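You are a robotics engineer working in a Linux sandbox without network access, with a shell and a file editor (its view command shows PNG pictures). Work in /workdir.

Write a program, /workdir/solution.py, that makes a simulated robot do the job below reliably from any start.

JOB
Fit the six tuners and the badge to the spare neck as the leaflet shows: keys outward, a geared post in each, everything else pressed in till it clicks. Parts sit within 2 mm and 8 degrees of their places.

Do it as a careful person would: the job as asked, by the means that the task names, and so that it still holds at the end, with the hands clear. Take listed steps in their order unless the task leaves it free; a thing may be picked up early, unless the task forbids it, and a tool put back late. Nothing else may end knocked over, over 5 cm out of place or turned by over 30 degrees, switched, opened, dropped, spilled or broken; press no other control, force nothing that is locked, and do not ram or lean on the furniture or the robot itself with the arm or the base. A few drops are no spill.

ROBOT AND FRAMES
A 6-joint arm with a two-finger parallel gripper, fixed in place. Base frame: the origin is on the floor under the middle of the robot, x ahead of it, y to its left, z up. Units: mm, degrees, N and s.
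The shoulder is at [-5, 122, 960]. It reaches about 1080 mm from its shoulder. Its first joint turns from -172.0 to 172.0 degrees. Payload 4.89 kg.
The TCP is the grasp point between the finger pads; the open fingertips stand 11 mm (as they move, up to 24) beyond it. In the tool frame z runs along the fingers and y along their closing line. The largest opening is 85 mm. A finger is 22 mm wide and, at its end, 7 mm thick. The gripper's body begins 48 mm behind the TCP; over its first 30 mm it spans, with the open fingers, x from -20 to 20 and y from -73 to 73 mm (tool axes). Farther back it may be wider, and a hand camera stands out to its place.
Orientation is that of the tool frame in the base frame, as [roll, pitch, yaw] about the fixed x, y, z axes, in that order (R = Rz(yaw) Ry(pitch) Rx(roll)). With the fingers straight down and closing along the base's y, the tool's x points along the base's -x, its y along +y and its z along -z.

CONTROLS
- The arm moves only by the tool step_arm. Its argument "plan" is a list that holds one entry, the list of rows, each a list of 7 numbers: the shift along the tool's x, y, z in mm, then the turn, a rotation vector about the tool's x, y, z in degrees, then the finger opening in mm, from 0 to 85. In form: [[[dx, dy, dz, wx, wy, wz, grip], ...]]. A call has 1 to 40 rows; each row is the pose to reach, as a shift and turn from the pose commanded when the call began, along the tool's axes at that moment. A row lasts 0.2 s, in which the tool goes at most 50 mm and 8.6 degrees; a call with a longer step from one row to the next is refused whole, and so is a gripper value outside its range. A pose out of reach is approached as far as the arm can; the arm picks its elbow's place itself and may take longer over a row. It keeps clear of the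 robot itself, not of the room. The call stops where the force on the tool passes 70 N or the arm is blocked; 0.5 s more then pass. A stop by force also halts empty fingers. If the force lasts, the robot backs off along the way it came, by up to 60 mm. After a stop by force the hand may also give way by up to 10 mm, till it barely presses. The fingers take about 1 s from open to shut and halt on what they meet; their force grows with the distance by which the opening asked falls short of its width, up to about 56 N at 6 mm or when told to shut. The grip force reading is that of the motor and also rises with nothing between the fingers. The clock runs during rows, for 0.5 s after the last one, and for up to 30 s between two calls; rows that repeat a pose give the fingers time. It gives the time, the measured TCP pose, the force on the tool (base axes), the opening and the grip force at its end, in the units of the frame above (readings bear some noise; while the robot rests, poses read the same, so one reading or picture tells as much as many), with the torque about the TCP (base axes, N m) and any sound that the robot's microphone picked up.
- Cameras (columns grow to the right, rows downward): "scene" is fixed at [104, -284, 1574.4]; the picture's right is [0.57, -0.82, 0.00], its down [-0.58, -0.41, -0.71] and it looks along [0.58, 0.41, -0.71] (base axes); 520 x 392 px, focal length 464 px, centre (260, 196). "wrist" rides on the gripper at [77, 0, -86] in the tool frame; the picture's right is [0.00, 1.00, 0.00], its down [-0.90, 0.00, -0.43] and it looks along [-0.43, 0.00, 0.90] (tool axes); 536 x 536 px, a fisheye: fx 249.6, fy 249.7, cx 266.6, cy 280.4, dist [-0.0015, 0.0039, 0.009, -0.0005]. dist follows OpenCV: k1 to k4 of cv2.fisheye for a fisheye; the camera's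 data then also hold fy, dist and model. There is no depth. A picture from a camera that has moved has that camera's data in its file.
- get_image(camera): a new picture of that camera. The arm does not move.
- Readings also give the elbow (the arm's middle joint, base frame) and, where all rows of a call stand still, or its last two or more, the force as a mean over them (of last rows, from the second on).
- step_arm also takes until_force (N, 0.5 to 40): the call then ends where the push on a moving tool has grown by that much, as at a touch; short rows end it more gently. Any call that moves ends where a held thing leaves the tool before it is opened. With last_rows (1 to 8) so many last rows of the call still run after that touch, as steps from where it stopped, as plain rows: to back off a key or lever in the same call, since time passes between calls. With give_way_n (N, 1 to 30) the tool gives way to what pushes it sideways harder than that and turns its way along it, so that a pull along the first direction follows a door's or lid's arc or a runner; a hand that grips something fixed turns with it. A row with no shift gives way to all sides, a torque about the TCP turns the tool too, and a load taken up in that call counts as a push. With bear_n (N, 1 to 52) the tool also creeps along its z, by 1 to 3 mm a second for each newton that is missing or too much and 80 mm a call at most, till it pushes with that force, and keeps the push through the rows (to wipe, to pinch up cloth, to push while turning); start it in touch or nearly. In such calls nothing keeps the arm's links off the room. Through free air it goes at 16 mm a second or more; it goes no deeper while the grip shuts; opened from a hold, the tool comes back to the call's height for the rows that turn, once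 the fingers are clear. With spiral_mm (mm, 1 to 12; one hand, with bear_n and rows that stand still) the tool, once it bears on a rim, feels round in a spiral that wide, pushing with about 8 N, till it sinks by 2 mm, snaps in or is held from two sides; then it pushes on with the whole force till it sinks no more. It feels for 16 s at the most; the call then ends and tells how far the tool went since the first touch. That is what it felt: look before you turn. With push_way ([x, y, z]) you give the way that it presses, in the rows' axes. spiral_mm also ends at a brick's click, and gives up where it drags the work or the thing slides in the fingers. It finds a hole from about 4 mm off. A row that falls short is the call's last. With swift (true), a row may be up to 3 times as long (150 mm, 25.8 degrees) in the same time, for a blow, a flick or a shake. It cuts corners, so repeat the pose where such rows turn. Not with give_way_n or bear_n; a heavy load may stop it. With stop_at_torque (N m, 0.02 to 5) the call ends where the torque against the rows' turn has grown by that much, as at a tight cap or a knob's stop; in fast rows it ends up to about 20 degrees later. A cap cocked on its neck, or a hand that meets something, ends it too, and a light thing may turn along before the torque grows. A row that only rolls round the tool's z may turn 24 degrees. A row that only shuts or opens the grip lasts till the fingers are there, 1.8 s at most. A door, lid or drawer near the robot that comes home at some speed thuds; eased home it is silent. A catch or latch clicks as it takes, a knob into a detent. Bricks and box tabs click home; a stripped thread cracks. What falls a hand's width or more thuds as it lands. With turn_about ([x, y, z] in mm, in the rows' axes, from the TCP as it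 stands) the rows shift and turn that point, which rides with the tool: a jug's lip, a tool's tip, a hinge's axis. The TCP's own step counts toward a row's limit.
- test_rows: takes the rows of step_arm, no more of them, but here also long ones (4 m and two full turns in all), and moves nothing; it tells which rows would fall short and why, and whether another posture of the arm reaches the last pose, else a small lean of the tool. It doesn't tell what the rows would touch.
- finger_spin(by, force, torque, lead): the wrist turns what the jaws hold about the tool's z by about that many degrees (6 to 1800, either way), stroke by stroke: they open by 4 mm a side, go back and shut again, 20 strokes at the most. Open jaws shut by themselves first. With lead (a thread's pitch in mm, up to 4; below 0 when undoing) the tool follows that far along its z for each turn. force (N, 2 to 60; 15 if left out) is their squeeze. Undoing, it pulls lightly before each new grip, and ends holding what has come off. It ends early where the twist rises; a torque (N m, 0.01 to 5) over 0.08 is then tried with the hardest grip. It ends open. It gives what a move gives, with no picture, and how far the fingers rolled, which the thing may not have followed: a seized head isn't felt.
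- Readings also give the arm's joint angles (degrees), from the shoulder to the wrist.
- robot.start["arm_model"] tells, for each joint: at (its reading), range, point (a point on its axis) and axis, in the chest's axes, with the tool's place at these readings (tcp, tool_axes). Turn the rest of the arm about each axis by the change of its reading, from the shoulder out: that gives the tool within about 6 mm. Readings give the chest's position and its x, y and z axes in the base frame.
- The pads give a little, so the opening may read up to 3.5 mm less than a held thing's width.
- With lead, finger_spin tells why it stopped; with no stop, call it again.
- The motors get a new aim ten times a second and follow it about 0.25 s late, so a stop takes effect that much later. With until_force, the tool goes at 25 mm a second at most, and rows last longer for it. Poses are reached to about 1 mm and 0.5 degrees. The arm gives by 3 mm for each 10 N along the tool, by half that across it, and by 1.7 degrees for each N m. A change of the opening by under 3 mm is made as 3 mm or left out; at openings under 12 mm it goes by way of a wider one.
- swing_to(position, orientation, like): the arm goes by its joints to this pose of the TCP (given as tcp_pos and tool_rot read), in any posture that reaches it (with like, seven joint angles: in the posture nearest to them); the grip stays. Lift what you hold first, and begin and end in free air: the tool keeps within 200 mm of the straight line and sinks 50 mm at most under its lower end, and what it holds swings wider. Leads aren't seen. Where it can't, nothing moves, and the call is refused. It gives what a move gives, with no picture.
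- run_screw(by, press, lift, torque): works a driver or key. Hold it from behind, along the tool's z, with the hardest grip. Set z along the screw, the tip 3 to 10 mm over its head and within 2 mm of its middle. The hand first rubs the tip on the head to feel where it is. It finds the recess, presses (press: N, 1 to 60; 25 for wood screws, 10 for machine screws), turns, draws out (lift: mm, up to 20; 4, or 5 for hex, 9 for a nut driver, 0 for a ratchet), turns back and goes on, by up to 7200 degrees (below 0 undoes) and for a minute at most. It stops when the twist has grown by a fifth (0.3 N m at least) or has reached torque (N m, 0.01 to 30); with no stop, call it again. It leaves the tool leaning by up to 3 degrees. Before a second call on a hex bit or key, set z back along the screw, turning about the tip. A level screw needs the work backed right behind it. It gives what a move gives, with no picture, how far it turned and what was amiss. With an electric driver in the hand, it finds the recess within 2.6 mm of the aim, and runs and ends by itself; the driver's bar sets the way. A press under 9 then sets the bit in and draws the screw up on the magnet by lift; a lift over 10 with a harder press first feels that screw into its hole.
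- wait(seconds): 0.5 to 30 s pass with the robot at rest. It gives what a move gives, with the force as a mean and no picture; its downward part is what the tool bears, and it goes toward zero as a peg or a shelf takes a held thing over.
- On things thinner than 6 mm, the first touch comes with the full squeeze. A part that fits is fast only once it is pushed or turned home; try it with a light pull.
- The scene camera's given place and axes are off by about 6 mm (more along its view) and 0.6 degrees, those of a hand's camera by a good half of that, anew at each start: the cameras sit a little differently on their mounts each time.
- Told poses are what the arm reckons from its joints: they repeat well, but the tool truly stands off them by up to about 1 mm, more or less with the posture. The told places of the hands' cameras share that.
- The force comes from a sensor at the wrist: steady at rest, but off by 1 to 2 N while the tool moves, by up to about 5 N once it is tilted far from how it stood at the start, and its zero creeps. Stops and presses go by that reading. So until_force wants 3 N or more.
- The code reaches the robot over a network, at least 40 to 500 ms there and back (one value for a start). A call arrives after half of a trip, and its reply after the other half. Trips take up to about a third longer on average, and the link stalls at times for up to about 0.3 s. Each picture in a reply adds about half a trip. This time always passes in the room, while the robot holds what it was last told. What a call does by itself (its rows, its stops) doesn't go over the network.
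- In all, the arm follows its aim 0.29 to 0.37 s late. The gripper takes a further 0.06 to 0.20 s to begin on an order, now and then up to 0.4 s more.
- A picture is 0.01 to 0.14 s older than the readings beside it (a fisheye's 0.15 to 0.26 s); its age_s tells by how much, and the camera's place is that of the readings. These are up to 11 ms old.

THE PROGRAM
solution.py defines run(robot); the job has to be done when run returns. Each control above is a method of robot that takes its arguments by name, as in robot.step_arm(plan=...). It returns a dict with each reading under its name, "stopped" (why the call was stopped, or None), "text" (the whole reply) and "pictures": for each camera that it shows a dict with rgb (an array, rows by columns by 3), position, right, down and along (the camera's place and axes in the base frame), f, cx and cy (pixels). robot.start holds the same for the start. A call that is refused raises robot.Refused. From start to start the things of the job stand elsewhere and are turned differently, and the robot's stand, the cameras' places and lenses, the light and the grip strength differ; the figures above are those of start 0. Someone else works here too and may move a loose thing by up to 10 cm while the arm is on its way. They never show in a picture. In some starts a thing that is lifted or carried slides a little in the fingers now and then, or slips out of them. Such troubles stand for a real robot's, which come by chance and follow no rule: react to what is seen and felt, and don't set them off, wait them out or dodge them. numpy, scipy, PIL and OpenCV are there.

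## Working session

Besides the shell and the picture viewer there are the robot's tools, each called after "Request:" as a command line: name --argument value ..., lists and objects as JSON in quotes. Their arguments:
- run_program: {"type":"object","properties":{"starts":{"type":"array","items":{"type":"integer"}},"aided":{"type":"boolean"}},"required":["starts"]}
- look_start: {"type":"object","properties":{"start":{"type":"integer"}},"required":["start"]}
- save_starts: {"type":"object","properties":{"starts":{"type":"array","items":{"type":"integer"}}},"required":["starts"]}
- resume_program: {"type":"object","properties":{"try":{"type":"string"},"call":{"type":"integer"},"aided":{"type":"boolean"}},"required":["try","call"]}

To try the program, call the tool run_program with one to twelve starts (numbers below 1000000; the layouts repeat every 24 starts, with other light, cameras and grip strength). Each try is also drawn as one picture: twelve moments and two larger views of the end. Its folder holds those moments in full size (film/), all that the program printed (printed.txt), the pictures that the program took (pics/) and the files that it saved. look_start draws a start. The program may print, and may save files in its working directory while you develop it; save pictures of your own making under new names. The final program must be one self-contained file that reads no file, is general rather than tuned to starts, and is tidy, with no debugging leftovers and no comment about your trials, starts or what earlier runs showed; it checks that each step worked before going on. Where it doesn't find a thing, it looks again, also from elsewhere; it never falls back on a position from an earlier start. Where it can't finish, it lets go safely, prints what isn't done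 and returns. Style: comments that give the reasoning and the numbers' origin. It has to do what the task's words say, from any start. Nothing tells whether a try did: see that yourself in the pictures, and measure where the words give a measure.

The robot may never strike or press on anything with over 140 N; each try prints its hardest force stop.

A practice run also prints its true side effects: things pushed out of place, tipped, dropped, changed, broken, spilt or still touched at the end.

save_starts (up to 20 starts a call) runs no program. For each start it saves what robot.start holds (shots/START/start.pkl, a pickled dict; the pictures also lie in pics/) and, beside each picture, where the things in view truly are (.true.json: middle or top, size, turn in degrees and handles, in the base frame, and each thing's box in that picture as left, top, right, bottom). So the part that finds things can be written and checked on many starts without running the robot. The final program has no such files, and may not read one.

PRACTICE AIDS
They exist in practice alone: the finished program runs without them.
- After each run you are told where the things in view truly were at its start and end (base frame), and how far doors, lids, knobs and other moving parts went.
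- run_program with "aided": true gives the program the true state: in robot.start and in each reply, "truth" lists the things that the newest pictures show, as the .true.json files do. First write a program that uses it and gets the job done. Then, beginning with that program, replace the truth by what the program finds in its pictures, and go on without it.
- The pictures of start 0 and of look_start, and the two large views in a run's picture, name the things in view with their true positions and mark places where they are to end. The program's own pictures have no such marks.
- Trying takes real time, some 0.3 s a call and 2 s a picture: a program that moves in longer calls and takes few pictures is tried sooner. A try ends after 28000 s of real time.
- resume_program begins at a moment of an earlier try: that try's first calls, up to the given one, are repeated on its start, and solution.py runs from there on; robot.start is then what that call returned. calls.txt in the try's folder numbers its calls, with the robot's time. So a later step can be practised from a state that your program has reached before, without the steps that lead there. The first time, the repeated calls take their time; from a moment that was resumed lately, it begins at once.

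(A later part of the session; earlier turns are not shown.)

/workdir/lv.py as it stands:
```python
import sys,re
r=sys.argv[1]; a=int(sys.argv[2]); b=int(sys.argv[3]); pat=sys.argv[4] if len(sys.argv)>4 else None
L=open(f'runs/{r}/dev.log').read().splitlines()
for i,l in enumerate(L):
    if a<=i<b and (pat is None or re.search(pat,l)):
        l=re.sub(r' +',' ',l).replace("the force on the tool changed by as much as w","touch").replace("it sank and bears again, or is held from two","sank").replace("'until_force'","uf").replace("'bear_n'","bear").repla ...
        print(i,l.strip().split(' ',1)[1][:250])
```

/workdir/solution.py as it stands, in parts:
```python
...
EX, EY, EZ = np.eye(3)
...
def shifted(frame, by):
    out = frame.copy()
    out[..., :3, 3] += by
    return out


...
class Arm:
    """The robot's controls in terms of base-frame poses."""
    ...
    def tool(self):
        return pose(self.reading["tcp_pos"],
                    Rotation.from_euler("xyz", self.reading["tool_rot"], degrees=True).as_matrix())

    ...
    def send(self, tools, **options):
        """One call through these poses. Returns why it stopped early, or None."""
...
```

```bash
cd /workdir; python lv.py 015_start34 0 245 | grep -v -E "found <(ca)|fixtures_stand|uf: 5.*touch" | cut -c1-190
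```

```text
0 neck [815.4 99.8 740.6] 0.21887919822090252 mount [73.4 2.1 -83.1]
1 >survey [9]
2 found <tr [-50.8 198.5 9.9] tilt 22 key 23 s0.53> <tr [-243.6 198. 9.5] tilt 20 key 106 s0.50> <tr [-249.8 66.2 12.2] tilt 48 key -81 s0.42>
3 found <ba [-141.8 446.8 11.] tilt 22 key -109 s0.56> <ba [-60.6 270. 12.5] tilt 48 key 166 s0.55> <ba [-233.6 -165.5 11.4] tilt 47 key 170 s0.47>
4 found <po [-101.8 -47.7 22.4] tilt 1 key 90 s0.53> <po [53.4 43.5 22.4] tilt 0 key 90 s0.52> <po [-223.1 -21.2 22.8] tilt 0 key 90 s0.45> <po [-205.5 -95.2 22.5] tilt 1 key 90 s0.40> <po [
6 found <ba [-79.5 45.1 5.8] tilt 0 key 90 s0.66> <ba [234.3 -311.2 7.] tilt 0 key 90 s0.26>
7 >clear_head
8 <inspect <post [53.3 43. 22.6] tilt 1 key 90 s0.54>
9 take <plan 6.2 w13 tilt 1> -> <post [-72. -188.8 32.9] tilt 0 key 180 s0.00>
10 lastlook pic38 s0.48 moved [-0.1 0.3 -0.] [0. 0. -0.]
11 INJECTED slip
12 !bring ('the post is not in the fingers as it should be')
13 <let_go <post [52.4 42.8 87.] tilt 1 key 90 s0.54>
14 >search_for <post [52.4 42.8 87.] tilt 1 key 90 s0.54>
16 found <po [-101.8 -47.7 22.4] tilt 1 key 90 s0.53> <po [-223.1 -21.2 22.8] tilt 0 key 90 s0.45> <po [-205.5 -95.2 22.5] tilt 1 key 90 s0.40> <po [-116.9 -113.8 22.5] tilt 1 key 90 s0.40> 
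17 >fit_one treble
18 <inspect <treble [-51. 198.1 9.2] tilt 22 key 23 s0.62>
19 take <plan 8.5 w18 tilt 12> -> <treble [38.9 -47.5 51.5] tilt 0 key 0 s0.00>
20 lastlook pic49 s0.63 moved [-0.4 -0. 0.] [0. -0. -0.2]
21 regard pic50 moved [0.1 -0.1 0.2] [0.2 -1.4 -1.1] lean 11 truth-est [0.1 -0.2 -0.7] tilt 1 vs 1
22 INJECTED yaw 3
23 send#120 t287.2 {bear: 30} @[22. -35.1 79.3] off [0.4 0. -3.9] tilt 12 F [-5.88, -0.43, 21.55] w 18.0 ['heard: snap']
24 send#121 t289.8 {} @[22. -35.1 79.2] off [0. 0. -0.1] tilt 12 F [0.86, -0.38, 0.11] w 26.4 ['heard: pop']
25 <let_go <treble [39. -47.4 50.3] tilt 0 key 0 s0.62>
26 >fit_one treble
27 <inspect <treble [-243.3 197.5 9.] tilt 20 key 106 s0.54>
28 take <plan 9.1 w18 tilt 20> -> <treble [38.9 -3.4 51.5] tilt 0 key 0 s0.00>
29 lastlook pic54 s0.59 moved [-0.1 0.3 -0.] [0. 0. -0.4]
30 regard pic55 moved [-0.4 -0. -0.] [0. 1.8 0.3] lean 2 truth-est [0.6 0. -0.5] tilt 2 vs 2
31 INJECTED yaw -4
33 send#142 t359.4 {bear: 10, sp: 3} @[20.3 7.4 80.2] off [-0.7 -1.2 -7.8] tilt 2 F [-0.91, -0.22, 6.32] w 17.7 sank
34 send#143 t361.5 {bear: 30} @[20.3 7.6 78.6] off [0. 0.2 -1.6] tilt 3 F [-6.14, 0.41, 21.07] w 17.7
35 <let_go <treble [39.4 -4.2 52.3] tilt 1 key -0 s0.54>
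36 seated [56] True
37 >tamp treble @[22. 0. 49.]
39 send#150 t376.2 {bear: 52} @[22.1 0.4 87.4] off [0. 0.2 -1.9] tilt 0 F [-11.7, -0.17, 39.91] w 0.0 ['heard: snap']
40 >fit_one treble
41 <inspect <treble [-249.7 66.1 12.3] tilt 50 key -83 s0.49>
42 take <plan 9.8 w18 tilt 50> -> <treble [38.9 40.7 51.5] tilt 0 key 0 s0.00>
43 lastlook pic60 s0.40 moved [0. -0.3 -0.] [0. 0. -1.4]
44 INJECTED slip
45 !bring ('the treble is not in the fingers as it should be')
46 <let_go <treble [-145.2 66.6 79.7] tilt 61 key -84 s0.49>
47 >search_for <treble [-145.2 66.6 79.7] tilt 61 key -84 s0.49>
49 found <tr [-183.1 76.3 30.9] tilt 169 key -91 s0.42> {'thorough': True}
50 <inspect <treble [-183.1 76.1 30.2] tilt 170 key -91 s0.39>
51 take <plan 39.3 w18 tilt 51> -> <treble [-178.5 381. 20.2] tilt 88 key -0 s0.00>
52 lastlook pic70 s0.25 moved [2.8 -0.3 0.] [0. 0. -0.6]
53 send#195 t510.7 {uf: 20} @[-155.7 90.6 110.4] off [-0.4 -0.1 0.9] tilt 51 F [-1.2, 1.0, -1.2] w 0.0 the held thing left the tool; the commanded p
54 !bring ('the treble is not in the fingers as it should be')
55 <let_go <treble [-140.6 75.6 89.6] tilt 170 key -92 s0.39>
56 >search_for <treble [-140.6 75.6 89.6] tilt 170 key -92 s0.39>
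58 found <tr [-163.8 79.8 29.5] tilt 109 key -49 s0.40> {'thorough': True}
59 <inspect <treble [-163.5 79.7 29.7] tilt 108 key -49 s0.40>
60 take <plan 30.2 w56 tilt 48> -> <treble [-208.7 498.3 10.4] tilt 38 key 108 s0.00>
61 lastlook pic80 s0.43 moved [-0.3 0.4 -0.] [0. -0. 0.4]
62 <let_go <treble [-209.2 498.4 10.5] tilt 38 key 109 s0.40>
63 <inspect <treble [-209.5 498. 7.9] tilt 44 key 108 s0.56>
64 take <plan 15.2 w18 tilt 20> -> <treble [38.9 40.7 51.5] tilt 0 key 0 s0.00>
65 lastlook pic84 s0.53 moved [-0.3 -0.5 -0.] [0. -0. -0.2]
66 regard pic85 moved [-0.5 -0.1 0.2] [-0.5 1.7 -0.5] lean 42 truth-est [0.1 0.6 -0.4] tilt 2 vs 2
67 send#246 t667.1 {bear: 30} @[22.9 35.7 79.7] off [0.2 -0.4 -1.1] tilt 43 F [-8.26, -0.14, 21.78] w 18.0
68 <let_go <treble [39.4 41.2 51.4] tilt 1 key 0 s0.56>
69 seated [86] True
70 >tamp treble @[22. 44.1 49.]
72 send#253 t682.9 {bear: 52} @[22.4 44.5 87.6] off [0.2 0.1 -1.4] tilt 0 F [-10.52, -1.4, 39.66] w 0.0 ['heard: snap']
73 >fit_one bass
74 <inspect <bass [-141. 446.3 9.4] tilt 20 key -109 s0.61>
75 take <plan 7.8 w18 tilt 20> -> <bass [-38.9 -47.4 51.5] tilt 0 key 180 s0.00>
76 lastlook pic90 s0.52 moved [0.1 -0.2 -0.] [0. 0. -0.5]
77 regard pic91 moved [-0.6 -0.1 0.7] [0. -2.1 -0.6] lean 2 truth-est [1. 0.7 -0.8] tilt 1 vs 2
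78 INJECTED yaw -4
80 send#273 t751.6 {bear: 10, sp: 3} @[-21.7 -36.4 81.3] off [0.9 -0.1 -7.1] tilt 2 F [1.45, -1.08, 6.52] w 17.7 sank
81 send#274 t753.6 {bear: 30} @[-21.6 -36.8 80.5] off [0.1 -0.4 -0.8] tilt 2 F [-5.56, -0.87, 21.85] w 17.1
82 <let_go <bass [-39.1 -48.2 52.9] tilt 1 key -180 s0.61>
83 seated [92] False
84 seated [93, 94, 95] False
85 !bring ('the bass is not in its seat')
86 >search_for <bass [-39.1 -48.2 52.9] tilt 1 key -180 s0.61>
87 seated [96, 97, 98] False
89 found <ba [-60.6 270. 12.5] tilt 48 key 166 s0.55> <ba [-38.9 -53.8 55.5] tilt 20 key -161 s0.49> <ba [-233.6 -165.5 11.4] tilt 47 key 170 s0.47> <ba [18.6 20.1 58.5] tilt 15 key -95 s0.2
90 <inspect <bass [-38.3 -53.7 53.2] tilt 16 key -162 s0.60>
91 take <plan 7.2 w18 tilt 16> -> <bass [-38.9 -47.4 51.5] tilt 0 key 180 s0.00>
92 lastlook pic109 s0.52 moved [-0.2 -0.1 -0.] [0. 0. -0.4]
93 regard pic110 moved [0.1 -0.1 1.] [-0. 0.9 -1.] lean 1 truth-est [0.6 0.5 -0.1] tilt 4 vs 1
95 send#326 t899.1 {bear: 10, sp: 3} @[-21.7 -35.4 82.9] off [-0.5 2.2 -5.9] tilt 1 F [-0.41, -0.61, 6.12] w 17.7 sank
96 send#327 t902.0 {bear: 8} @[-21.3 -36.6 80.] off [0.7 -1.2 -2.9] tilt 1 F [-1.55, -3.16, 7.83] w 17.7
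97 send#328 t904.0 {bear: 30} @[-21.4 -36.4 78.8] off [-0.1 0.2 -1.2] tilt 0 F [-6.6, -2.6, 24.92] w 17.7
98 <let_go <bass [-38.7 -47.1 51.3] tilt 1 key -178 s0.60>
99 seated [111] True
100 >tamp bass @[-22. -44.1 49.]
102 send#335 t918.3 {bear: 52} @[-19.4 -44.5 87.6] off [2.5 -0.6 -1.5] tilt 1 F [-7.88, 0.0, 39.87] w 0.0 ['heard: snap']
103 send#336 t920.5 {} @[-22.2 -44.3 90.9] off [-2.3 0.1 -26.7] tilt 0 F [0.24, -0.81, -0.88] w 0.0 ['heard: pop']
104 >fit_one bass
105 !inspect ('there is no bass where one was expected')
106 >search_for <bass [18.6 20.1 58.5] tilt 15 key -95 s0.23>
107 <inspect <bass [-60.7 269.9 11.3] tilt 48 key 167 s0.60>
108 take <plan 19.8 w18 tilt 48> -> <bass [-38.9 -3.3 51.5] tilt 0 key 180 s0.00>
109 lastlook pic118 s0.59 moved [0.5 0.2 -0.] [-0. -0. 0.1]
110 regard pic119 moved [-0.1 -0.2 -0.5] [0. -0.7 -0.6] lean 1 truth-est [0.8 0.1 0.5] tilt 1 vs 1
112 send#362 t1006.8 {bear: 30} @[-28.6 0.8 82.9] off [0.3 -0.1 -1.6] tilt 0 F [-6.57, -0.52, 21.48] w 18.0
113 <let_go <bass [-38. -3.1 51.4] tilt 0 key -180 s0.60>
114 seated [120] True
115 >tamp bass @[-22. 0. 49.]
117 send#369 t1021.5 {bear: 52} @[-22. 0.5 87.5] off [-0.1 0.2 -1.6] tilt 0 F [-11.43, -0.17, 39.91] w 0.0 ['heard: snap']
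118 >fit_one bass
119 <inspect <bass [-233.3 -165.5 10.8] tilt 49 key 170 s0.51>
120 take <plan 12.5 w18 tilt 30> -> <bass [-38.9 40.8 51.5] tilt 0 key 180 s0.00>
121 lastlook pic124 s0.46 moved [-0.2 1.2 0.] [0. 0. -0.3]
122 regard pic125 moved [0. 0.1 -0.1] [0.4 0. -1.2] lean 20 truth-est [0.8 0.9 -0.3] tilt 2 vs 0
123 INJECTED yaw -4
125 send#388 t1079.6 {bear: 10, sp: 3} @[-26.3 52.1 84.] off [-0.3 0.9 -6.5] tilt 21 F [-0.17, 0.29, 6.23] w 17.7 sank
126 send#389 t1081.7 {bear: 30} @[-25.8 50.7 82.3] off [0.5 -1.4 -1.7] tilt 22 F [-5.67, -3.01, 20.78] w 17.7
127 <let_go <bass [-37.8 39.3 51.7] tilt 2 key 179 s0.51>
128 seated [126] False
129 seated [127, 128, 129] False
130 !bring ('the bass is not in its seat')
131 >search_for <bass [-37.8 39.3 51.7] tilt 2 key 179 s0.51>
132 seated [130, 131, 132] False
134 found <ba [-39.7 34.1 56.5] tilt 17 key -162 s0.38> {'thorough': True}
135 <inspect <bass [-37.7 33.7 53.6] tilt 20 key -162 s0.55>
136 take <plan 7.4 w18 tilt 20> -> <bass [-38.9 40.8 51.5] tilt 0 key 180 s0.00>
137 lastlook pic143 s0.56 moved [0. -0.5 -0.] [-0. -0. 0.1]
138 regard pic144 moved [-0. -0.1 0.9] [-0. 1.7 -0.9] lean 2 truth-est [0. 0.4 1.4] tilt 6 vs 2
139 INJECTED yaw 4
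141 send#441 t1233.3 {bear: 10, sp: 3} @[-20.2 51. 82.3] off [0.8 0.4 -2.5] tilt 1 F [-1.03, -1.18, 6.69] w 18.0 sank
142 send#442 t1235.4 {bear: 30} @[-20.3 51. 80.2] off [-0.1 0. -2.1] tilt 1 F [-6.49, -0.87, 20.94] w 17.7
143 <let_go <bass [-38.5 40.3 52.] tilt 2 key -178 s0.55>
144 seated [145] True
145 >tamp bass @[-22. 44.1 49.]
147 send#449 t1249.7 {bear: 52} @[-21.5 44.5 87.5] off [0. 0.1 -1.6] tilt 0 F [-11.9, -1.15, 39.77] w 0.0 ['heard: snap']
148 send#450 t1251.7 {} @[-21.7 44.5 90.8] off [-0.1 -0. -26.7] tilt 0 F [0.28, -0.84, -0.78] w 0.0 ['heard: pop']
149 >fit_one post
150 <inspect <post [-66.2 58. 5.6] tilt 80 key 140 s0.29>
151 >drag <post [-66.2 58. 5.6] tilt 80 key 140 s0.29> <plan 65.0 w0 tilt 36>
152 lastlook pic149 s0.32 moved [-1.5 -0.7 0.] [-0. 0. 0.5]
153 send#464 t1291.3 {bear: 8} @[-69.6 62.9 30.2] off [1. 1.8 -3.9] tilt 36 F [1.7, 3.69, 4.38] w 0.0
154 send#465 t1296.2 {bear: 8} @[-108.4 24.1 25.5] off [0.3 -0.1 -4.7] tilt 36 F [3.8, 5.2, 6.7] w 0.0
155 <inspect <post [-101.7 -47.3 22.4] tilt 1 key 90 s0.46>
156 take <plan 6.5 w13 tilt 1> -> <post [22.1 -44.1 51.7] tilt 0 key 90 s0.00>
157 lastlook pic153 s0.44 moved [-0. 0.4 -0.] [0. -0. 0.1]
158 INJECTED slip
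159 !bring ('the post is not in the fingers as it should be')
160 <let_go <post [-103.5 -40.5 83.3] tilt 9 key 90 s0.46>
161 >search_for <post [-103.5 -40.5 83.3] tilt 9 key 90 s0.46>
163 found <po [-116.1 -112.2 22.8] tilt 3 key 90 s0.50> <po [-97.2 -70.3 3.7] tilt 83 key -169 s0.49> <po [-223.8 -22.2 22.5] tilt 1 key 90 s0.47> <po [-205.5 -96. 22.8] tilt 0 key 90 s0.41>
164 <inspect <post [-34. -27.8 60.6] tilt 104 key -1 s0.35>
165 !bring ('there is no room to grip the post')
166 <inspect <post [-34.6 -28.4 55.2] tilt 84 key -4 s0.34>
167 !bring ('there is no room to grip the post')
168 <inspect <post [-34.7 -28.5 56.2] tilt 83 key -3 s0.33>
169 take <plan 99.1 w13 tilt 17> -> <post [-140.6 450. 5.6] tilt 86 key 90 s0.00>
170 lastlook pic169 s0.22 moved [-0.4 0.1 -0.] [-0. 0. -3.2]
172 !bring ('the post is not in the fingers as it should be')
173 <let_go <post [-35.5 -28.3 56.2] tilt 83 key -6 s0.33>
174 >search_for <post [-35.5 -28.3 56.2] tilt 83 key -6 s0.33>
176 found <po [-116.1 -112.2 22.8] tilt 3 key 90 s0.50> <po [-97.2 -70.3 3.7] tilt 83 key -169 s0.49> <po [-223.8 -22.2 22.5] tilt 1 key 90 s0.47> <po [-205.5 -96. 22.8] tilt 0 key 90 s0.41>
177 seated [178, 179, 180] False
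178 seated [181, 182, 183] False
179 seated [184, 185, 186] False
180 seated [187, 188, 189] False
181 seated [190, 191, 192] False
182 seated [193, 194, 195] False
183 <inspect <post [-28.1 48.3 73.3] tilt 35 key 97 s0.22>
184 take <plan 7.5 w13 tilt 35> -> <post [22.1 -44.1 51.7] tilt 0 key 75 s0.00>
185 lastlook pic199 s0.04 moved [-0.9 0.7 0.] [0. -0. -1.6]
186 !bring ('the post is no longer where it was')
187 <inspect <post [-16.9 58.3 69.2] tilt 16 key 91 s0.31>
188 take <plan 6.7 w13 tilt 16> -> <post [22.1 -44.1 51.7] tilt 0 key 90 s0.00>
189 lastlook pic203 s0.05 moved [0.3 0.2 -0.] [0. -0. -1.1]
190 !bring ('the post is no longer where it was')
191 <inspect <post [-17.2 57.2 65.1] tilt 13 key 91 s0.31>
192 take <plan 6.7 w13 tilt 13> -> <post [22. -44.1 51.7] tilt 0 key 60 s0.00>
193 lastlook pic207 s0.06 moved [-0.1 -2.2 -0.] [0. 0. 0.2]
194 !bring ('the post is no longer where it was')
195 <inspect <post [-18.4 51.9 54.3] tilt 87 key 172 s0.35>
196 !bring ('there is no room to grip the post')
197 seated [211, 212, 213] False
198 seated [214, 215, 216] False
199 seated [217, 218, 219] False
200 seated [220, 221, 222] False
201 seated [223, 224, 225] False
202 seated [226, 227, 228] False
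203 !inspect ValueError('not enough values to unpack (expected 5, got 0)')
204 !fit_one ValueError('not enough values to unpack (expected 5, got 0)')
205 (most recent call last):
206 "solution.py", line 2068, in run
207 _run(robot)Traceback (most recent call last):
  File "/workdir/lv.py", line 7, in <module>
    print(i,l.strip().split(' ',1)[1][:250])
            ~~~~~~~~~~~~~~~~~~~~~~^^^
IndexError: list index out of range
```

```bash
cd /workdir; grep -c "pop" runs/*/dev.log | grep -v ":0"; grep -h -o "heard: [a-z ,]*" runs/*/dev.log | sort | uniq -c; ls runs/015_start34 runs/015_start34/film; grep -n -i "pop" runs/015_start34/calls.txt | head; sed -n 118,124p runs/015_start34/calls.txt | cut -c1-300
```

```text
runs/014_start3/dev.log:1
runs/015_start32/dev.log:1
runs/015_start34/dev.log:3
      5 heard: pop
    131 heard: snap
      1 heard: thud
      1 heard: thud, thud, thud, thud
runs/015_start34:
calls.txt
dev.log
dev.pkl
film
film.png
pics
printed.txt
solution.py

runs/015_start34/film:
00_0s.png
01_54s.png
02_92s.png
03_188s.png
04_308s.png
05_428s.png
06_658s.png
07_873s.png
08_1084s.png
09_1339s.png
10_1600s.png
11_1927s.png
118 278.9 s get_image
119 285.1 s step_arm
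120 287.2 s step_arm
121 289.8 s step_arm
122 291.9 s step_arm
123 293.9 s step_arm
124 299.3 s step_arm
```

```bash
cd /workdir; sed -i "s/l.strip().split(' ',1)\[1\]/l.strip().split(' ',1)[-1]/" lv.py; python lv.py 015_start32 0 400 | grep -v -E "found <(ca)|fixtures_stand|uf: 5.*touch|lastlook|regard|seated|bear: (30|52|10)|tamp" | cut -c1-170
```

```text
0 neck [612.4 -328.1 740.] -44.59872875211099 mount [78.3 -0.7 -85.6]
1 >survey [9]
2 found <tr [-57.6 256.4 11.7] tilt 49 key -158 s0.46> <tr [-137.6 72. 21.5] tilt 2 key -1 s0.39> <tr [227.7 -323.4 8.2] tilt 30 key -70 s0.28>
3 found <ba [-58.8 53.4 8.6] tilt 21 key -94 s0.64> <ba [-74.9 333. 9.6] tilt 21 key 180 s0.59> <ba [-125.9 439.7 12.] tilt 46 key 54 s0.46> <ba [-54.9 151. 11.7] tilt 44
4 found <po [-103.7 -63.5 22.8] tilt 0 key 135 s0.65> <po [28.1 -133.2 22.8] tilt 0 key 135 s0.58> <po [-56.5 -52. 22.] tilt 0 key 135 s0.49> <po [57.4 -317. 22.2] tilt 1
6 found <ba [73.3 74.6 5.9] tilt 0 key 135 s0.54> <ba [236.8 -310. 6.5] tilt 0 key 135 s0.41> <ba [223.7 -282.6 6.5] tilt 0 key 135 s0.36>
7 found <tr [-57.6 256.4 11.7] tilt 49 key -158 s0.46> <tr [-137.6 72. 21.5] tilt 2 key -1 s0.39> <tr [-58.5 150.8 8.] tilt 44 key 95 s0.39> <tr [227.7 -323.4 8.2] tilt 3
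8 >clear_head
9 <inspect <post [-56.7 -51.8 23.] tilt 1 key 135 s0.56>
10 take <plan 5.7 w13 tilt 1> -> <post [51.7 -174.5 32.8] tilt 0 key -120 s0.00>
12 INJECTED slip
13 !bring ('the post is not in the fingers as it should be')
14 <let_go <post [-60.5 -50.4 83.3] tilt 7 key 135 s0.56>
15 >search_for <post [-60.5 -50.4 83.3] tilt 7 key 135 s0.56>
17 found <po [-103.7 -63.5 22.8] tilt 0 key 135 s0.65> <po [28.1 -133.2 22.8] tilt 0 key 135 s0.58> <po [-58.9 -25. 5.1] tilt 85 key 1 s0.52> <po [57.4 -317. 22.2] tilt 1
18 <inspect <post [-59. -25.3 5.] tilt 86 key 1 s0.52>
19 >drag <post [-59. -25.3 5.] tilt 86 key 1 s0.52> <plan 55.5 w0 tilt 24>
21 send#113 t231.3 {bear: 8} @[-63.5 -9.3 37.5] off [0.2 0.1 -0.4] tilt 24 F [0.64, 2.9, 6.81] w 0.0
22 send#114 t233.5 {bear: 8} @[-84. -9.8 27.8] off [-0.9 -0.1 -9.7] tilt 24 F [-0.4, 0.0, 3.3] w 0.0
23 <inspect <post [-58.9 -25.2 4.2] tilt 85 key -1 s0.50>
24 >drag <post [-58.9 -25.2 4.2] tilt 85 key -1 s0.50> <plan 55.4 w0 tilt 24>
26 send#129 t276.4 {bear: 8} @[-62.8 -9.1 37.1] off [0.4 0.4 -0.4] tilt 24 F [0.24, 2.15, 6.57] w 0.0
27 send#130 t279.5 {bear: 8} @[-96.5 -0.3 27.6] off [-0.3 -0.4 -9.5] tilt 24 F [0.1, 0.0, 0.5] w 0.0
28 <inspect <post [-70.9 -14.1 5.1] tilt 83 key -4 s0.39>
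29 take <plan 30.6 w13 tilt 16> -> <post [-152.4 515.9 7.3] tilt 92 key 104 s0.00>
31 <let_go <post [-152.5 515.9 6.8] tilt 92 key 104 s0.39>
32 >fit_one treble
33 <inspect <treble [-57.2 256.5 11.6] tilt 49 key -158 s0.53>
34 >drag <treble [-57.2 256.5 11.6] tilt 49 key -158 s0.53> <plan 53.6 w0 tilt 12>
36 send#164 t386.3 {bear: 8} @[-46.9 269.6 49.6] off [0.5 0.2 -2.7] tilt 12 F [1.92, 0.91, 5.83] w 0.0
37 send#165 t388.5 {bear: 8} @[-62.5 259.3 47.7] off [1. -1.6 -1.9] tilt 12 F [3.0, -1.7, 6.0] w 0.0
38 <inspect <treble [-67.8 246. 9.6] tilt 20 key -157 s0.57>
39 take <plan 10.7 w18 tilt 29> -> <treble [38.9 -47.5 51.5] tilt 0 key 0 s0.00>
41 INJECTED slip
42 !bring ('the treble is not in the fingers as it should be')
43 <let_go <treble [-68.2 245.3 69.6] tilt 21 key -157 s0.57>
44 >search_for <treble [-68.2 245.3 69.6] tilt 21 key -157 s0.57>
46 found <tr [-57.9 149.9 8.4] tilt 41 key 94 s0.50> <tr [-75.1 282.5 9.8] tilt 108 key -151 s0.44> <tr [-137.6 72. 21.5] tilt 2 key -1 s0.39> <tr [227.7 -323.4 8.2] tilt
47 <inspect <treble [-58.8 150.5 8.5] tilt 35 key 96 s0.54>
48 take <plan 9.5 w18 tilt 26> -> <treble [38.9 -47.5 51.5] tilt 0 key -0 s0.00>
51 INJECTED yaw -4
54 send#215 t534.0 {bear: 8} @[21.5 -38.9 83.] off [0.1 -0.2 0.] tilt 6 F [3.27, 3.12, 7.15] w 17.5
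55 send#216 t536.5 {bear: 8} @[21.8 -38.9 82.9] off [-0.2 0.1 -0.1] tilt 6 F [0.3, 2.64, 7.36] w 17.5
56 send#217 t539.1 {bear: 8} @[21.5 -38.9 82.9] off [0.4 -0.2 0.] tilt 6 F [2.37, 3.94, 8.01] w 17.5
57 send#218 t541.6 {bear: 8} @[22. -38.9 82.7] off [-0.3 0.4 -0.2] tilt 6 F [0.15, 2.08, 7.66] w 17.5
59 <let_go <treble [38.7 -50.4 53.7] tilt 1 key -6 s0.54>
64 >fit_one treble
65 <inspect <treble [-74.8 282.1 9.3] tilt 106 key -150 s0.47>
66 >drag <treble [-74.8 282.1 9.3] tilt 106 key -150 s0.47> <plan 71.2 w0 tilt 0>
68 send#241 t596.0 {bear: 8} @[-64.7 284.3 49.6] off [0.2 -0.2 0.] tilt 1 F [-1.29, 0.67, 7.39] w 0.0
69 send#242 t598.1 {bear: 8} @[-70.4 265.3 43.1] off [-0.2 0.5 -6.5] tilt 0 F [0.5, 0.2, -0.4] w 0.0
70 <inspect <treble [-71.4 274. 11.4] tilt 170 key -163 s0.57>
71 take <plan 44.0 w18 tilt 48> -> <treble [-100.5 -130.9 20.7] tilt 88 key -76 s0.00>
73 INJECTED slip
74 !bring ('the treble is not in the fingers as it should be')
75 <let_go <treble [-70.8 274.2 88.5] tilt 170 key -163 s0.57>
76 >search_for <treble [-70.8 274.2 88.5] tilt 170 key -163 s0.57>
78 found <tr [-73.2 304.1 8.4] tilt 47 key 179 s0.58> <tr [-137.6 72. 21.5] tilt 2 key -1 s0.39> <tr [227.7 -323.4 8.2] tilt 30 key -70 s0.28> {'thorough': True}
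79 <inspect <treble [-72.8 304.3 8.3] tilt 46 key 179 s0.58>
80 take <plan 13.1 w18 tilt 30> -> <treble [38.9 -3.4 51.5] tilt 0 key 0 s0.00>
83 INJECTED yaw 3
87 <let_go <treble [38.9 -1.2 48.4] tilt 1 key 3 s0.58>
88 >fit_one treble
89 <inspect <treble [-137.3 72.1 21.8] tilt 2 key -0 s0.48>
90 take <plan 7.3 w18 tilt 2> -> <treble [38.9 40.7 51.5] tilt 0 key 0 s0.00>
92 INJECTED slip
93 !bring ('the treble is not in the fingers as it should be')
94 <let_go <treble [-137.4 81.4 68.6] tilt 20 key 1 s0.48>
95 >search_for <treble [-137.4 81.4 68.6] tilt 20 key 1 s0.48>
97 found <tr [-148.1 78.6 31.] tilt 46 key 12 s0.48> <tr [227.7 -323.4 8.2] tilt 30 key -70 s0.28> {'thorough': True}
98 <inspect <treble [-147.7 78.9 31.3] tilt 47 key 12 s0.48>
99 take <plan 9.8 w18 tilt 37> -> <treble [38.9 40.7 51.5] tilt 0 key 0 s0.00>
104 <let_go <treble [39.5 40.5 52.] tilt 1 key -0 s0.48>
109 >fit_one bass
110 <inspect <bass [-58.5 53. 9.] tilt 20 key -93 s0.57>
111 take <plan 9.9 w18 tilt 11> -> <bass [-38.9 -47.4 51.5] tilt 0 key 180 s0.00>
113 INJECTED slip
114 !bring ('the bass is not in the fingers as it should be')
115 <let_go <bass [-71.1 60.8 81.3] tilt 31 key -96 s0.57>
116 >search_for <bass [-71.1 60.8 81.3] tilt 31 key -96 s0.57>
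118 found <ba [-74.9 333. 9.6] tilt 21 key 180 s0.59> <ba [-95.8 147.8 10.5] tilt 170 key 112 s0.50> <ba [-125.9 439.7 12.] tilt 46 key 54 s0.46> {'thorough': True}
119 <inspect <bass [-74.7 334.1 9.7] tilt 21 key -179 s0.62>
120 take <plan 7.8 w18 tilt 21> -> <bass [-38.9 -47.4 51.5] tilt 0 key -180 s0.00>
123 INJECTED yaw 4
127 <let_go <bass [-39.1 -47.1 50.5] tilt 2 key -180 s0.62>
128 >fit_one bass
129 <inspect <bass [-95.3 147.6 10.6] tilt 169 key 113 s0.52>
130 take <plan 89.1 w56 tilt 11> -> <bass [-191.5 449. 12.7] tilt 138 key 122 s0.00>
132 INJECTED slip
133 !bring ('the bass is not in the fingers as it should be')
134 <let_go <bass [-101.7 148.5 84.1] tilt 157 key 111 s0.52>
135 >search_for <bass [-101.7 148.5 84.1] tilt 157 key 111 s0.52>
137 found <ba [-125.9 439.7 12.] tilt 46 key 54 s0.46> <ba [-50. 112.3 11.4] tilt 171 key 140 s0.45> {'thorough': True}
138 <inspect <bass [-125.5 439.5 11.5] tilt 46 key 54 s0.49>
139 take <plan 10.6 w18 tilt 36> -> <bass [-38.9 -3.3 51.5] tilt 0 key 180 s0.00>
142 INJECTED yaw -4
146 send#461 t1215.2 {} @[-21.3 8.9 77.9] off [0.4 -1.1 -1.2] tilt 14 F [1.15, -0.1, -0.52] w 27.0 ['heard: pop']
147 <let_go <bass [-38.8 -2.8 50.1] tilt 2 key 178 s0.49>
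148 >fit_one bass
149 <inspect <bass [-50.1 112.2 10.9] tilt 170 key 140 s0.47>
150 >drag <bass [-50.1 112.2 10.9] tilt 170 key 140 s0.47> <plan 94.3 w0 tilt 12>
152 send#476 t1253.5 {bear: 8} @[-43.6 102.3 51.7] off [0.2 -0.4 -0.8] tilt 12 F [-0.9, -1.63, 7.22] w 0.0
153 send#477 t1255.7 {bear: 8} @[-62.6 101.7 49.9] off [0.1 -1.2 -1.8] tilt 12 F [0.1, -3.5, 6.1] w 0.0
154 !inspect ('there is no bass where one was expected')
155 >search_for <bass [-69.6 111.8 10.9] tilt 170 key 140 s0.47>
157 found <ba [-50.8 118.7 11.] tilt 170 key 140 s0.44> {'thorough': True}
158 <inspect <bass [-50.9 118.6 10.8] tilt 171 key 140 s0.50>
159 >drag <bass [-50.9 118.6 10.8] tilt 171 key 140 s0.50> <plan 98.3 w0 tilt 12>
161 send#512 t1345.2 {bear: 8} @[-42.4 110.5 51.3] off [0.4 -0.9 -0.7] tilt 12 F [-0.62, -1.31, 7.04] w 0.0
162 send#513 t1348.3 {bear: 8} @[-73.5 94.2 40.4] off [0.2 1.1 -10.9] tilt 12 F [2.0, -0.3, -1.3] w 0.0
163 !inspect ('there is no bass where one was expected')
164 >search_for <bass [-81.4 101.7 10.8] tilt 171 key 139 s0.50>
166 found <ba [-53.6 115.7 10.9] tilt 170 key 146 s0.44> {'thorough': True}
167 <inspect <bass [-53.8 115.5 10.8] tilt 169 key 146 s0.50>
168 >drag <bass [-53.8 115.5 10.8] tilt 169 key 146 s0.50> <plan 101.9 w0 tilt 0>
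170 send#548 t1438.3 {bear: 8} @[-42.9 102.2 49.7] off [0.3 -1.9 -0.8] tilt 1 F [0.41, -2.51, 6.89] w 0.0
171 send#549 t1440.4 {bear: 8} @[-63.8 98.8 44.6] off [0. 2.2 -5.1] tilt 0 F [1.5, -0.4, -1.2] w 0.0
173 <inspect <bass [-56.2 114.1 9.2] tilt 168 key 166 s0.26>
174 >drag <bass [-56.2 114.1 9.2] tilt 168 key 166 s0.26> <plan 105.8 w0 tilt 0>
176 send#571 t1497.2 {bear: 8} @[-41.4 105.8 48.8] off [0.6 -1.3 -1.6] tilt 1 F [0.98, -2.89, 6.07] w 0.0
177 send#572 t1499.4 {bear: 8} @[-60.1 95.4 50.1] off [-1.3 0.5 1.3] tilt 1 F [-0.9, -2.5, 6.4] w 0.0
178 >survey
179 found <ba [-48.4 129. 7.] tilt 12 key 152 s0.31> <ba [147.4 -292.5 10.5] tilt 59 key 1 s0.23>
180 found <po [-103.9 -63.8 23.1] tilt 0 key 135 s0.58> <po [92.3 -278.4 22.5] tilt 1 key 135 s0.43> <po [27. -133.3 22.3] tilt 2 key 135 s0.41> <po [56.6 -316.4 21.9] ti
182 found <ba [73.8 74.5 5.8] tilt 0 key 135 s0.55>
183 found <po [-103.9 -63.8 23.1] tilt 0 key 135 s0.58> <po [92.3 -278.4 22.5] tilt 1 key 135 s0.43> <po [-144.6 519.3 4.8] tilt 84 key 105 s0.43> <po [28.9 -133.5 22.4] 
184 <inspect <bass [-56.8 116.2 11.6] tilt 169 key 148 s0.38>
185 >drag <bass [-56.8 116.2 11.6] tilt 169 key 148 s0.38> <plan 107.7 w0 tilt 0>
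187 send#625 t1633.3 {bear: 8} @[-44.9 107.8 49.8] off [0.3 -1. -0.6] tilt 0 F [1.01, -2.31, 6.76] w 0.0
188 send#626 t1635.5 {bear: 8} @[-62.6 96.9 50.5] off [-1. -0.5 0.7] tilt 0 F [-0.7, -3.3, 7.4] w 0.0
189 !inspect ('there is no bass where one was expected')
190 >search_for <bass [147.4 -292.5 10.5] tilt 59 key 1 s0.23>
191 >survey
192 found <ba [10.6 15.6 61.4] tilt 48 key -73 s0.20>
193 found <po [-103.6 -63.1 22.9] tilt 0 key 135 s0.53> <po [56.6 -316.7 23.8] tilt 1 key 135 s0.51> <po [-138.1 -126.9 22.9] tilt 1 key 135 s0.46> <po [27.7 -132.8 22.9]
195 found <ba [73.5 74.5 6.7] tilt 0 key 135 s0.55> <ba [-207.4 -293.3 6.1] tilt 0 key 135 s0.22>
196 found <ba [10.6 15.6 61.4] tilt 48 key -73 s0.20> <ba [-62.5 117.7 10.7] tilt 169 key 148 s0.45> {'thorough': True}
197 found <po [-103.6 -63.1 22.9] tilt 0 key 135 s0.53> <po [56.6 -316.7 23.8] tilt 1 key 135 s0.51> <po [-143.5 518.6 4.1] tilt 84 key 104 s0.51> <po [-138.1 -126.9 22.9
198 !inspect ('there is no bass where one was expected')
199 >search_for <bass [10.6 15.6 61.4] tilt 48 key -73 s0.20>
201 <inspect <bass [-62.1 117.8 10.5] tilt 169 key 148 s0.50>
202 take <plan 82.9 w18 tilt 44> -> <bass [-122.6 413. 17.5] tilt 94 key -135 s0.00>
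204 INJECTED slip
205 !bring ('the bass is not in the fingers as it should be')
206 <let_go <bass [-71.5 108.1 84.1] tilt 148 key 146 s0.50>
207 >search_for <bass [-71.5 108.1 84.1] tilt 148 key 146 s0.50>
209 found <ba [-64.9 140.4 11.9] tilt 47 key 81 s0.51> {'thorough': True}
210 <inspect <bass [-64.8 140.4 11.5] tilt 45 key 81 s0.49>
211 take <plan 10.3 w18 tilt 45> -> <bass [-38.9 40.8 51.5] tilt 0 key 180 s0.00>
217 <let_go <bass [-38.4 39.8 51.4] tilt 1 key 180 s0.49>
222 >fit_one post
223 <inspect <post [27.6 -133.5 22.3] tilt 1 key 135 s0.65>
224 take <plan 6.6 w13 tilt 1> -> <post [22. -44. 51.7] tilt 0 key 165 s0.00>
227 <let_go <post [21.9 -44.1 51.9] tilt 0 key 165 s0.65>
229 >fit_one post
230 <inspect <post [-103.7 -62.9 22.4] tilt 0 key 135 s0.63>
231 take <plan 6.5 w13 tilt 0> -> <post [22. 0. 51.7] tilt 0 key 150 s0.00>
233 INJECTED slip
234 !bring ('the post is not in the fingers as it should be')
235 <let_go <post [-105.2 -59.1 82.5] tilt 5 key 135 s0.63>
236 >search_for <post [-105.2 -59.1 82.5] tilt 5 key 135 s0.63>
238 found <po [-138.1 -126.5 22.6] tilt 1 key 135 s0.56> <po [56.6 -316.7 23.8] tilt 1 key 135 s0.51> <po [-143.5 518.6 4.1] tilt 84 key 104 s0.51> <po [-100.2 -86.3 4.] 
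239 <inspect <post [-138.3 -126.4 22.6] tilt 0 key 135 s0.44>
240 take <plan 6.5 w13 tilt 0> -> <post [22. 0. 51.7] tilt 0 key 150 s0.00>
245 <let_go <post [21.8 0.1 47.6] tilt 1 key 150 s0.44>
247 >fit_one post
248 <inspect <post [56.3 -317.5 22.6] tilt 0 key 135 s0.41>
249 take <plan 6.5 w13 tilt 0> -> <post [22. 44.2 51.7] tilt 0 key 165 s0.00>
251 INJECTED slip
252 !bring ('the post is not in the fingers as it should be')
253 <let_go <post [57. -319. 87.9] tilt 3 key 135 s0.41>
254 >search_for <post [57. -319. 87.9] tilt 3 key 135 s0.41>
256 found <po [-143.5 518.6 4.1] tilt 84 key 104 s0.51> <po [92.8 -278.4 22.3] tilt 1 key 135 s0.48> <po [-100.2 -86.3 4.] tilt 83 key -172 s0.43> <po [67.3 -347. 5.4] ti
257 <inspect <post [-143.3 519. 5.5] tilt 85 key 104 s0.47>
258 take <plan 26.5 w13 tilt 35> -> <post [22. 44.1 58.2] tilt 0 key -30 s0.00>
263 <let_go <post [21.7 43.1 49.6] tilt 1 key -31 s0.47>
265 >fit_one post
266 <inspect <post [92.5 -278.9 22.2] tilt 1 key 135 s0.44>
267 take <plan 7.4 w13 tilt 1> -> <post [-22.1 -44.1 51.7] tilt 0 key -90 s0.00>
269 INJECTED slip
270 !bring ('the post is not in the fingers as it should be')
271 <let_go <post [109.1 -279.2 82.9] tilt 24 key 132 s0.44>
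272 >search_for <post [109.1 -279.2 82.9] tilt 24 key 132 s0.44>
274 found <po [76.1 -276.4 5.4] tilt 86 key 84 s0.48> <po [67.4 -346.6 5.7] tilt 85 key -160 s0.45> <po [-100.2 -86.3 4.] tilt 83 key -172 s0.43> <po [-136.3 -59.8 15.6] 
275 <inspect <post [76.3 -276.3 5.] tilt 87 key 85 s0.53>
276 take <plan 32.8 w13 tilt 37> -> <post [-22. -44.2 58.2] tilt 0 key -0 s0.00>
279 <let_go <post [-22. -44.1 57.8] tilt 0 key 0 s0.53>
281 >fit_one post
282 <inspect <post [67.4 -346.8 5.2] tilt 86 key -161 s0.41>
283 take <plan 44.7 w13 tilt 16> -> <post [-119. 456.7 7.3] tilt 92 key 105 s0.00>
285 INJECTED slip
286 !bring ('the post is not in the fingers as it should be')
287 <let_go <post [81.4 -353.2 79.7] tilt 61 key -168 s0.41>
288 >search_for <post [81.4 -353.2 79.7] tilt 61 key -168 s0.41>
290 found <po [92.6 -403.8 23.1] tilt 179 key 135 s0.47> <po [-100.2 -86.3 4.] tilt 83 key -172 s0.43> <po [-136.3 -59.8 15.6] tilt 80 key 2 s0.27> <po [131.9 -298. 1.3] 
291 <inspect <post [92.4 -403.6 21.9] tilt 179 key 135 s0.37>
292 >drag <post [92.4 -403.6 21.9] tilt 179 key 135 s0.37> <plan 147.9 w0 tilt 48>
294 send#971 t2530.2 {bear: 8} @[89.5 -398.4 24.2] off [0. 0.2 -8.2] tilt 48 F [0.84, 0.65, 2.76] w 0.0
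295 send#972 t2533.4 {bear: 8} @[66.2 -374.9 24.3] off [-0.1 -1.9 0.1] tilt 49 F [1.2, -4.0, 7.3] w 0.0
296 <inspect <post [-100.1 -86.1 4.1] tilt 83 key -173 s0.40>
297 take <plan 26.1 w13 tilt 33> -> <post [-22. 0. 58.2] tilt 0 key -135 s0.00>
299 !bring ('the post is no longer where it was')
300 !inspect ('there is no post where one was expected')
301 >search_for <post [69.5 -381. 21.9] tilt 179 key 135 s0.37>
303 found <po [130.5 -288.6 2.] tilt 88 key 0 s0.33> <po [-136.3 -59.8 15.6] tilt 80 key 2 s0.27> <po [102.2 -421.7 24.8] tilt 176 key 135 s0.21> <po [-100.1 -86.1 4.1] t
304 <inspect <post [131.6 -289.1 0.4] tilt 98 key -3 s0.25>
305 >drag <post [131.6 -289.1 0.4] tilt 98 key -3 s0.25> <plan 90.4 w0 tilt 36>
306 send#1014 t2635.6 {uf: 8} @[107.1 -299.2 100.] off [-0.9 0.5 44.9] tilt 36 F [1.5, 0.4, -0.4] w 0.0 touch
307 !drag ('something is in the way to the post')
308 !bring ('something is in the way to the post')
311 !inspect ('there is no post where one was expected')
312 >search_for <post [-136.3 -59.8 15.6] tilt 80 key 2 s0.27>
314 found <po [102.2 -421.7 24.8] tilt 176 key 135 s0.21> <po [-99.8 -86. 4.3] tilt 84 key -172 s0.42> <po [-136.3 -59.6 15.] tilt 80 key 4 s0.28> <po [131.6 -289.1 0.4] 
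315 <inspect <post [107. -428.6 6.] tilt 88 key 29 s0.26>
316 !bring ('there is no room to grip the post')
317 <inspect <post [111.5 -436.2 5.3] tilt 86 key 29 s0.41>
318 !bring ('there is no room to grip the post')
319 <inspect <post [-100.2 -86.3 3.6] tilt 83 key -173 s0.50>
320 take <plan 27.4 w13 tilt 33> -> <post [-22. -0.1 58.2] tilt 0 key 0 s0.00>
325 <let_go <post [-22.3 0.5 52.7] tilt 1 key -0 s0.50>
327 >fit_one post
328 <inspect <post [111.7 -436.3 4.] tilt 83 key 30 s0.42>
329 !bring ('there is no room to grip the post')
330 <inspect <post [-136.6 -59.5 15.1] tilt 79 key 5 s0.21>
331 take <plan 18.9 w13 tilt 59> -> <post [-22. 44. 51.7] tilt 0 key 15 s0.00>
333 !bring ('the post is not in the fingers as it should be')
334 <let_go <post [-136.6 -59.4 15.1] tilt 79 key 6 s0.21>
335 >search_for <post [-136.6 -59.4 15.1] tilt 79 key 6 s0.21>
336 <inspect <post [132.5 -305.4 -0.4] tilt 99 key -6 s0.23>
337 >drag <post [132.5 -305.4 -0.4] tilt 99 key -6 s0.23> <plan 137.8 w0 tilt 36>
338 send#1119 t2918.6 {uf: 8} @[108.5 -308. 91.3] off [-0.5 0.5 38.] tilt 36 F [2.0, -0.2, 0.2] w 0.0 touch
339 !drag ('something is in the way to the post')
340 !bring ('something is in the way to the post')
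341 <inspect <post [137.5 -295.1 0.5] tilt 96 key -5 s0.24>
342 >drag <post [137.5 -295.1 0.5] tilt 96 key -5 s0.24> <plan 173.9 w0 tilt 48>
344 send#1133 t2957.3 {bear: 8} @[127. -313.9 27.1] off [0.1 0.1 -3.1] tilt 48 F [1.62, 0.64, 6.51] w 0.0
345 send#1134 t2961.8 {bear: 8} @[74.7 -327.4 23.9] off [0.9 -0.4 -3.2] tilt 49 F [5.2, -2.0, 7.0] w 0.0
346 !inspect ('there is no post where one was expected')
347 >search_for <post [87.2 -309. 0.5] tilt 96 key -9 s0.24>
349 <inspect <post [109. -436.8 2.9] tilt 84 key 19 s0.35>
350 !bring ('there is no room to grip the post')
351 >survey
352 !survey UnboundLocalError("cannot access local variable 'drawn' where it is not associated with a value")
353 !fit_one UnboundLocalError("cannot access local variable 'drawn' where it is not associated with a value")
354 (most recent call last):
355 "solution.py", line 2068, in run
356 _run(robot)
357 ~~~~^^^^^^^
358 "solution.py", line 1982, in run
359 job.do(views)
360 ~~~~~~^^^^^^^
361 "solution.py", line 1963, in do
362 self.fit_one(kind)
363 ~~~~~~~~~~~~^^^^^^
364 "solution.py", line 2012, in w
365 r = fn(self, *a, **k)
366 ~~^^^^^^^^^^^^^^^
367 "solution.py", line 1955, in fit_one
368 not self.persist(step, lambda: len(bench.fitted) > count, 20):
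369 ~~~~~~~~~~~~^^^^^^^^^^^^^^^^^^^^^^^^^^^^^^^^^^^^^^^^^^^^^
370 "solution.py", line 1916, in persist
371 step(attempt)
372 ~~~~^^^^^^^^^
373 "solution.py", line 1949, in step
374 = self.choose(kind)
375 "solution.py", line 1837, in choose
376 self.survey()
377 ~~~~~~~~~~~^^
378 "solution.py", line 2012, in w
379 r = fn(self, *a, **k)
380 ~~^^^^^^^^^^^^^^^
381 "solution.py", line 1799, in survey
382 bench.find_fixtures(views)
383 ~~~~~~~~~~~~~~~~~~~^^^^^^^
384 "solution.py", line 955, in find_fixtures
385 frames = search(shape, frame @ np.array([flat_pose(0, 0, 0, yaw) for yaw in range(-3, 4)]),
386 ~~~~~~^^^^^^^^^^^^^^^^^^^^^^^^^^^^^^^^^^^^^^^^^^^^^^^^^^^^^^^^^^^^^^^^^^^^^^^^^^^^
387 12)
388 ^^^^^^^^^
389 "solution.py", line 554, in search
390 = (total.max(1) / (len(views) * drawn.shape[1]) - 100) / 150
391 ^^^^^
392 cannot access local variable 'drawn' where it is not associated with a value
393 end
```

```bash
cd /workdir; for r in 014_start3 015_start32; do grep -n -B9 -A4 "pop" runs/$r/dev.log | sed -E 's/ +/ /g' | cut -c1-220; echo; done; cat runs/014_start3/printed.txt | head
```

```text
48- 439 >tamp bass tuner @[-22. -44.1 49. ]
49- 447 send#181 t414.7 {'bear_n': 52} @[-21.4 -43.8 88. ] off [ 0.1 0. -1.7] tilt 0 F [-9.72, 0.12, 34.01] w 0.0 ['heard: snap'] 
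50- 449 >fit_one bass tuner
51- 465 <inspect <bass tuner [-225.4 -24.2 9.2] tilt 20 key -124 s0.53>
52- 466 take <plan 6.6 w18 tilt 20> -> <bass tuner [-38.9 -3.3 51.5] tilt 0 key 180 s0.00>
53- 472 lastlook pic63 s0.47 moved [ 0.2 -0. -0. ] [-0. 0. -1.3]
54- 490 regard pic64 moved [-0.1 -0. -0.1] [ 0. -0.2 -0.2] lean 0 truth-est [-0.5 -0.3 -1.3] tilt 2 vs 0
55- 495 send#200 t462.7 {'until_force': 5} @[-22. 7.4 90.5] off [-0. 0.3 9.6] tilt 0 F [0.2, 0.4, -0.3] w 18.0 [] the force on the tool changed by as much as w
56- 502 send#201 t468.8 {'bear_n': 30, 'spiral_mm': 3} @[-21.9 7.2 79.1] off [ 0.1 -0.2 -11.4] tilt 2 F [-1.73, 0.55, 9.24] w 18.0 ['heard: snap'] it sank and bears again, or is held from two 
57: 504 send#202 t470.3 {} @[-21.9 7.2 79. ] off [ 0. 0. -0.1] tilt 2 F [-0.11, 0.04, 0.29] w 26.7 ['heard: pop'] 
58- 504 <let_go <bass tuner [-39. -3.9 50.1] tilt 2 key 179 s0.53>
59- 505 >fit_one bass tuner
60- 520 <inspect <bass tuner [-55.9 256.3 12.1] tilt 47 key -53 s0.48>
61- 521 take <plan 12.1 w18 tilt 19> -> <bass tuner [-38.9 40.8 51.5] tilt 0 key 180 s0.00>

138-1224 found <ba [-125.9 439.7 12. ] tilt 46 key 54 s0.46> <ba [-50. 112.3 11.4] tilt 171 key 140 s0.45> {'thorough': True}
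139-1240 <inspect <bass tuner [-125.5 439.5 11.5] tilt 46 key 54 s0.49>
140-1241 take <plan 10.6 w18 tilt 36> -> <bass tuner [-38.9 -3.3 51.5] tilt 0 key 180 s0.00>
141-1251 lastlook pic136 s0.42 moved [-0. -0.1 0. ] [ 0. -0. 0.1]
142-1269 regard pic137 moved [0.1 0. 0.4] [-0. -1.4 0.2] lean 12 truth-est [ 1.6 0.5 -0.3] tilt 1 vs 1
143-1269 INJECTED yaw -4
144-1274 send#458 t1200.2 {'until_force': 5} @[-21.8 8.9 89.1] off [ 0.5 -0.1 8.6] tilt 12 F [0.6, 0.1, -1.5] w 17.9 [] the force on the tool changed by as much as w
145-1290 send#459 t1211.7 {'bear_n': 10, 'spiral_mm': 3} @[-22.3 9.4 81. ] off [ 0. 0.7 -8.1] tilt 13 F [0.62, -0.04, 6.54] w 17.9 [] it sank and bears again, or is held from two 
146-1292 send#460 t1213.4 {'bear_n': 30} @[-22.3 9.4 79.1] off [ 0. 0. -1.9] tilt 13 F [-4.0, 3.3, 21.74] w 17.9 ['heard: snap'] 
147:1295 send#461 t1215.2 {} @[-21.3 8.9 77.9] off [ 0.4 -1.1 -1.2] tilt 14 F [1.15, -0.1, -0.52] w 27.0 ['heard: pop'] 
148-1295 <let_go <bass tuner [-38.8 -2.8 50.1] tilt 2 key 178 s0.49>
149-1296 >fit_one bass tuner
150-1314 <inspect <bass tuner [-50.1 112.2 10.9] tilt 170 key 140 s0.47>
151-1319 >drag <bass tuner [-50.1 112.2 10.9] tilt 170 key 140 s0.47> <plan 94.3 w0 tilt 12>

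Setback: there is no room to grip the post.
Setback: there is no post where one was expected.
Setback: the badge is not in the fingers as it should be.
Setback: there is no room to grip the badge.
Setback: there is no room to grip the badge.
Setback: the badge is not in its seat.
All parts are fitted.
```

```bash
cd /workdir; for r in runs/014_start*; do echo $r $(grep -o snap $r/dev.log | wc -l) $(grep -c Setback $r/printed.txt); done; cat > dev_pop.py <<'E'

# ======== DEV experiment
def run(robot):
    np.set_printoptions(precision=1, suppress=True)
    arm = Arm.__new__(Arm); arm.robot = robot; arm.reading = robot.start; arm.aim = arm.tool; arm.opening = 0.0; arm.clicks = 0
    def tr():
        r = robot.get_image(camera='wrist')
        for t in r.get('truth') or []:
            if np.linalg.norm(np.subtract(t['centre'], arm.tool[:3, 3])[:2]) < 30 and 'tuner' in t['name']: print('   truth', {k: v for k, v in t.items() if k != 'box'})
    def say(n): d = arm.reading; print(n, d['time_s'], d['tcp_pos'], d['force'], d['stopped'], [l for l in d['text'].splitlines() if l.startswith('heard')])
    home = arm.tool; say('start')
    def up(n):
        arm.send([shifted(arm.aim, EZ * z) for z in (10, 20, 30, 30)]); say(n)
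    up('up'); print(arm.reading['text']); up('up'); tr()
    for k in range(3):
        arm.send([shifted(home, EZ * 8)] * 3 if abs(arm.tool[2, 3] - home[2, 3]) < 50 else [shifted(home, EZ * 30), shifted(home, EZ * 8), shifted(home, EZ * 8)]); say('over')
        arm.send([shifted(home, EZ * z) for z in (6, 4, 2, 0)], until_force=5); say('touch')
        arm.send([arm.aim] * 10, bear_n=52, push_way=[0, 0, 1]); say('press')
        up('up'); tr()
E
cat src/*.py dev_pop.py > solution.py
```

```text
runs/014_start1 13 3
runs/014_start3 13 6
runs/014_start4 13 1
runs/014_start5 13 5
runs/014_start6 13 1
runs/014_start7 13 0
```

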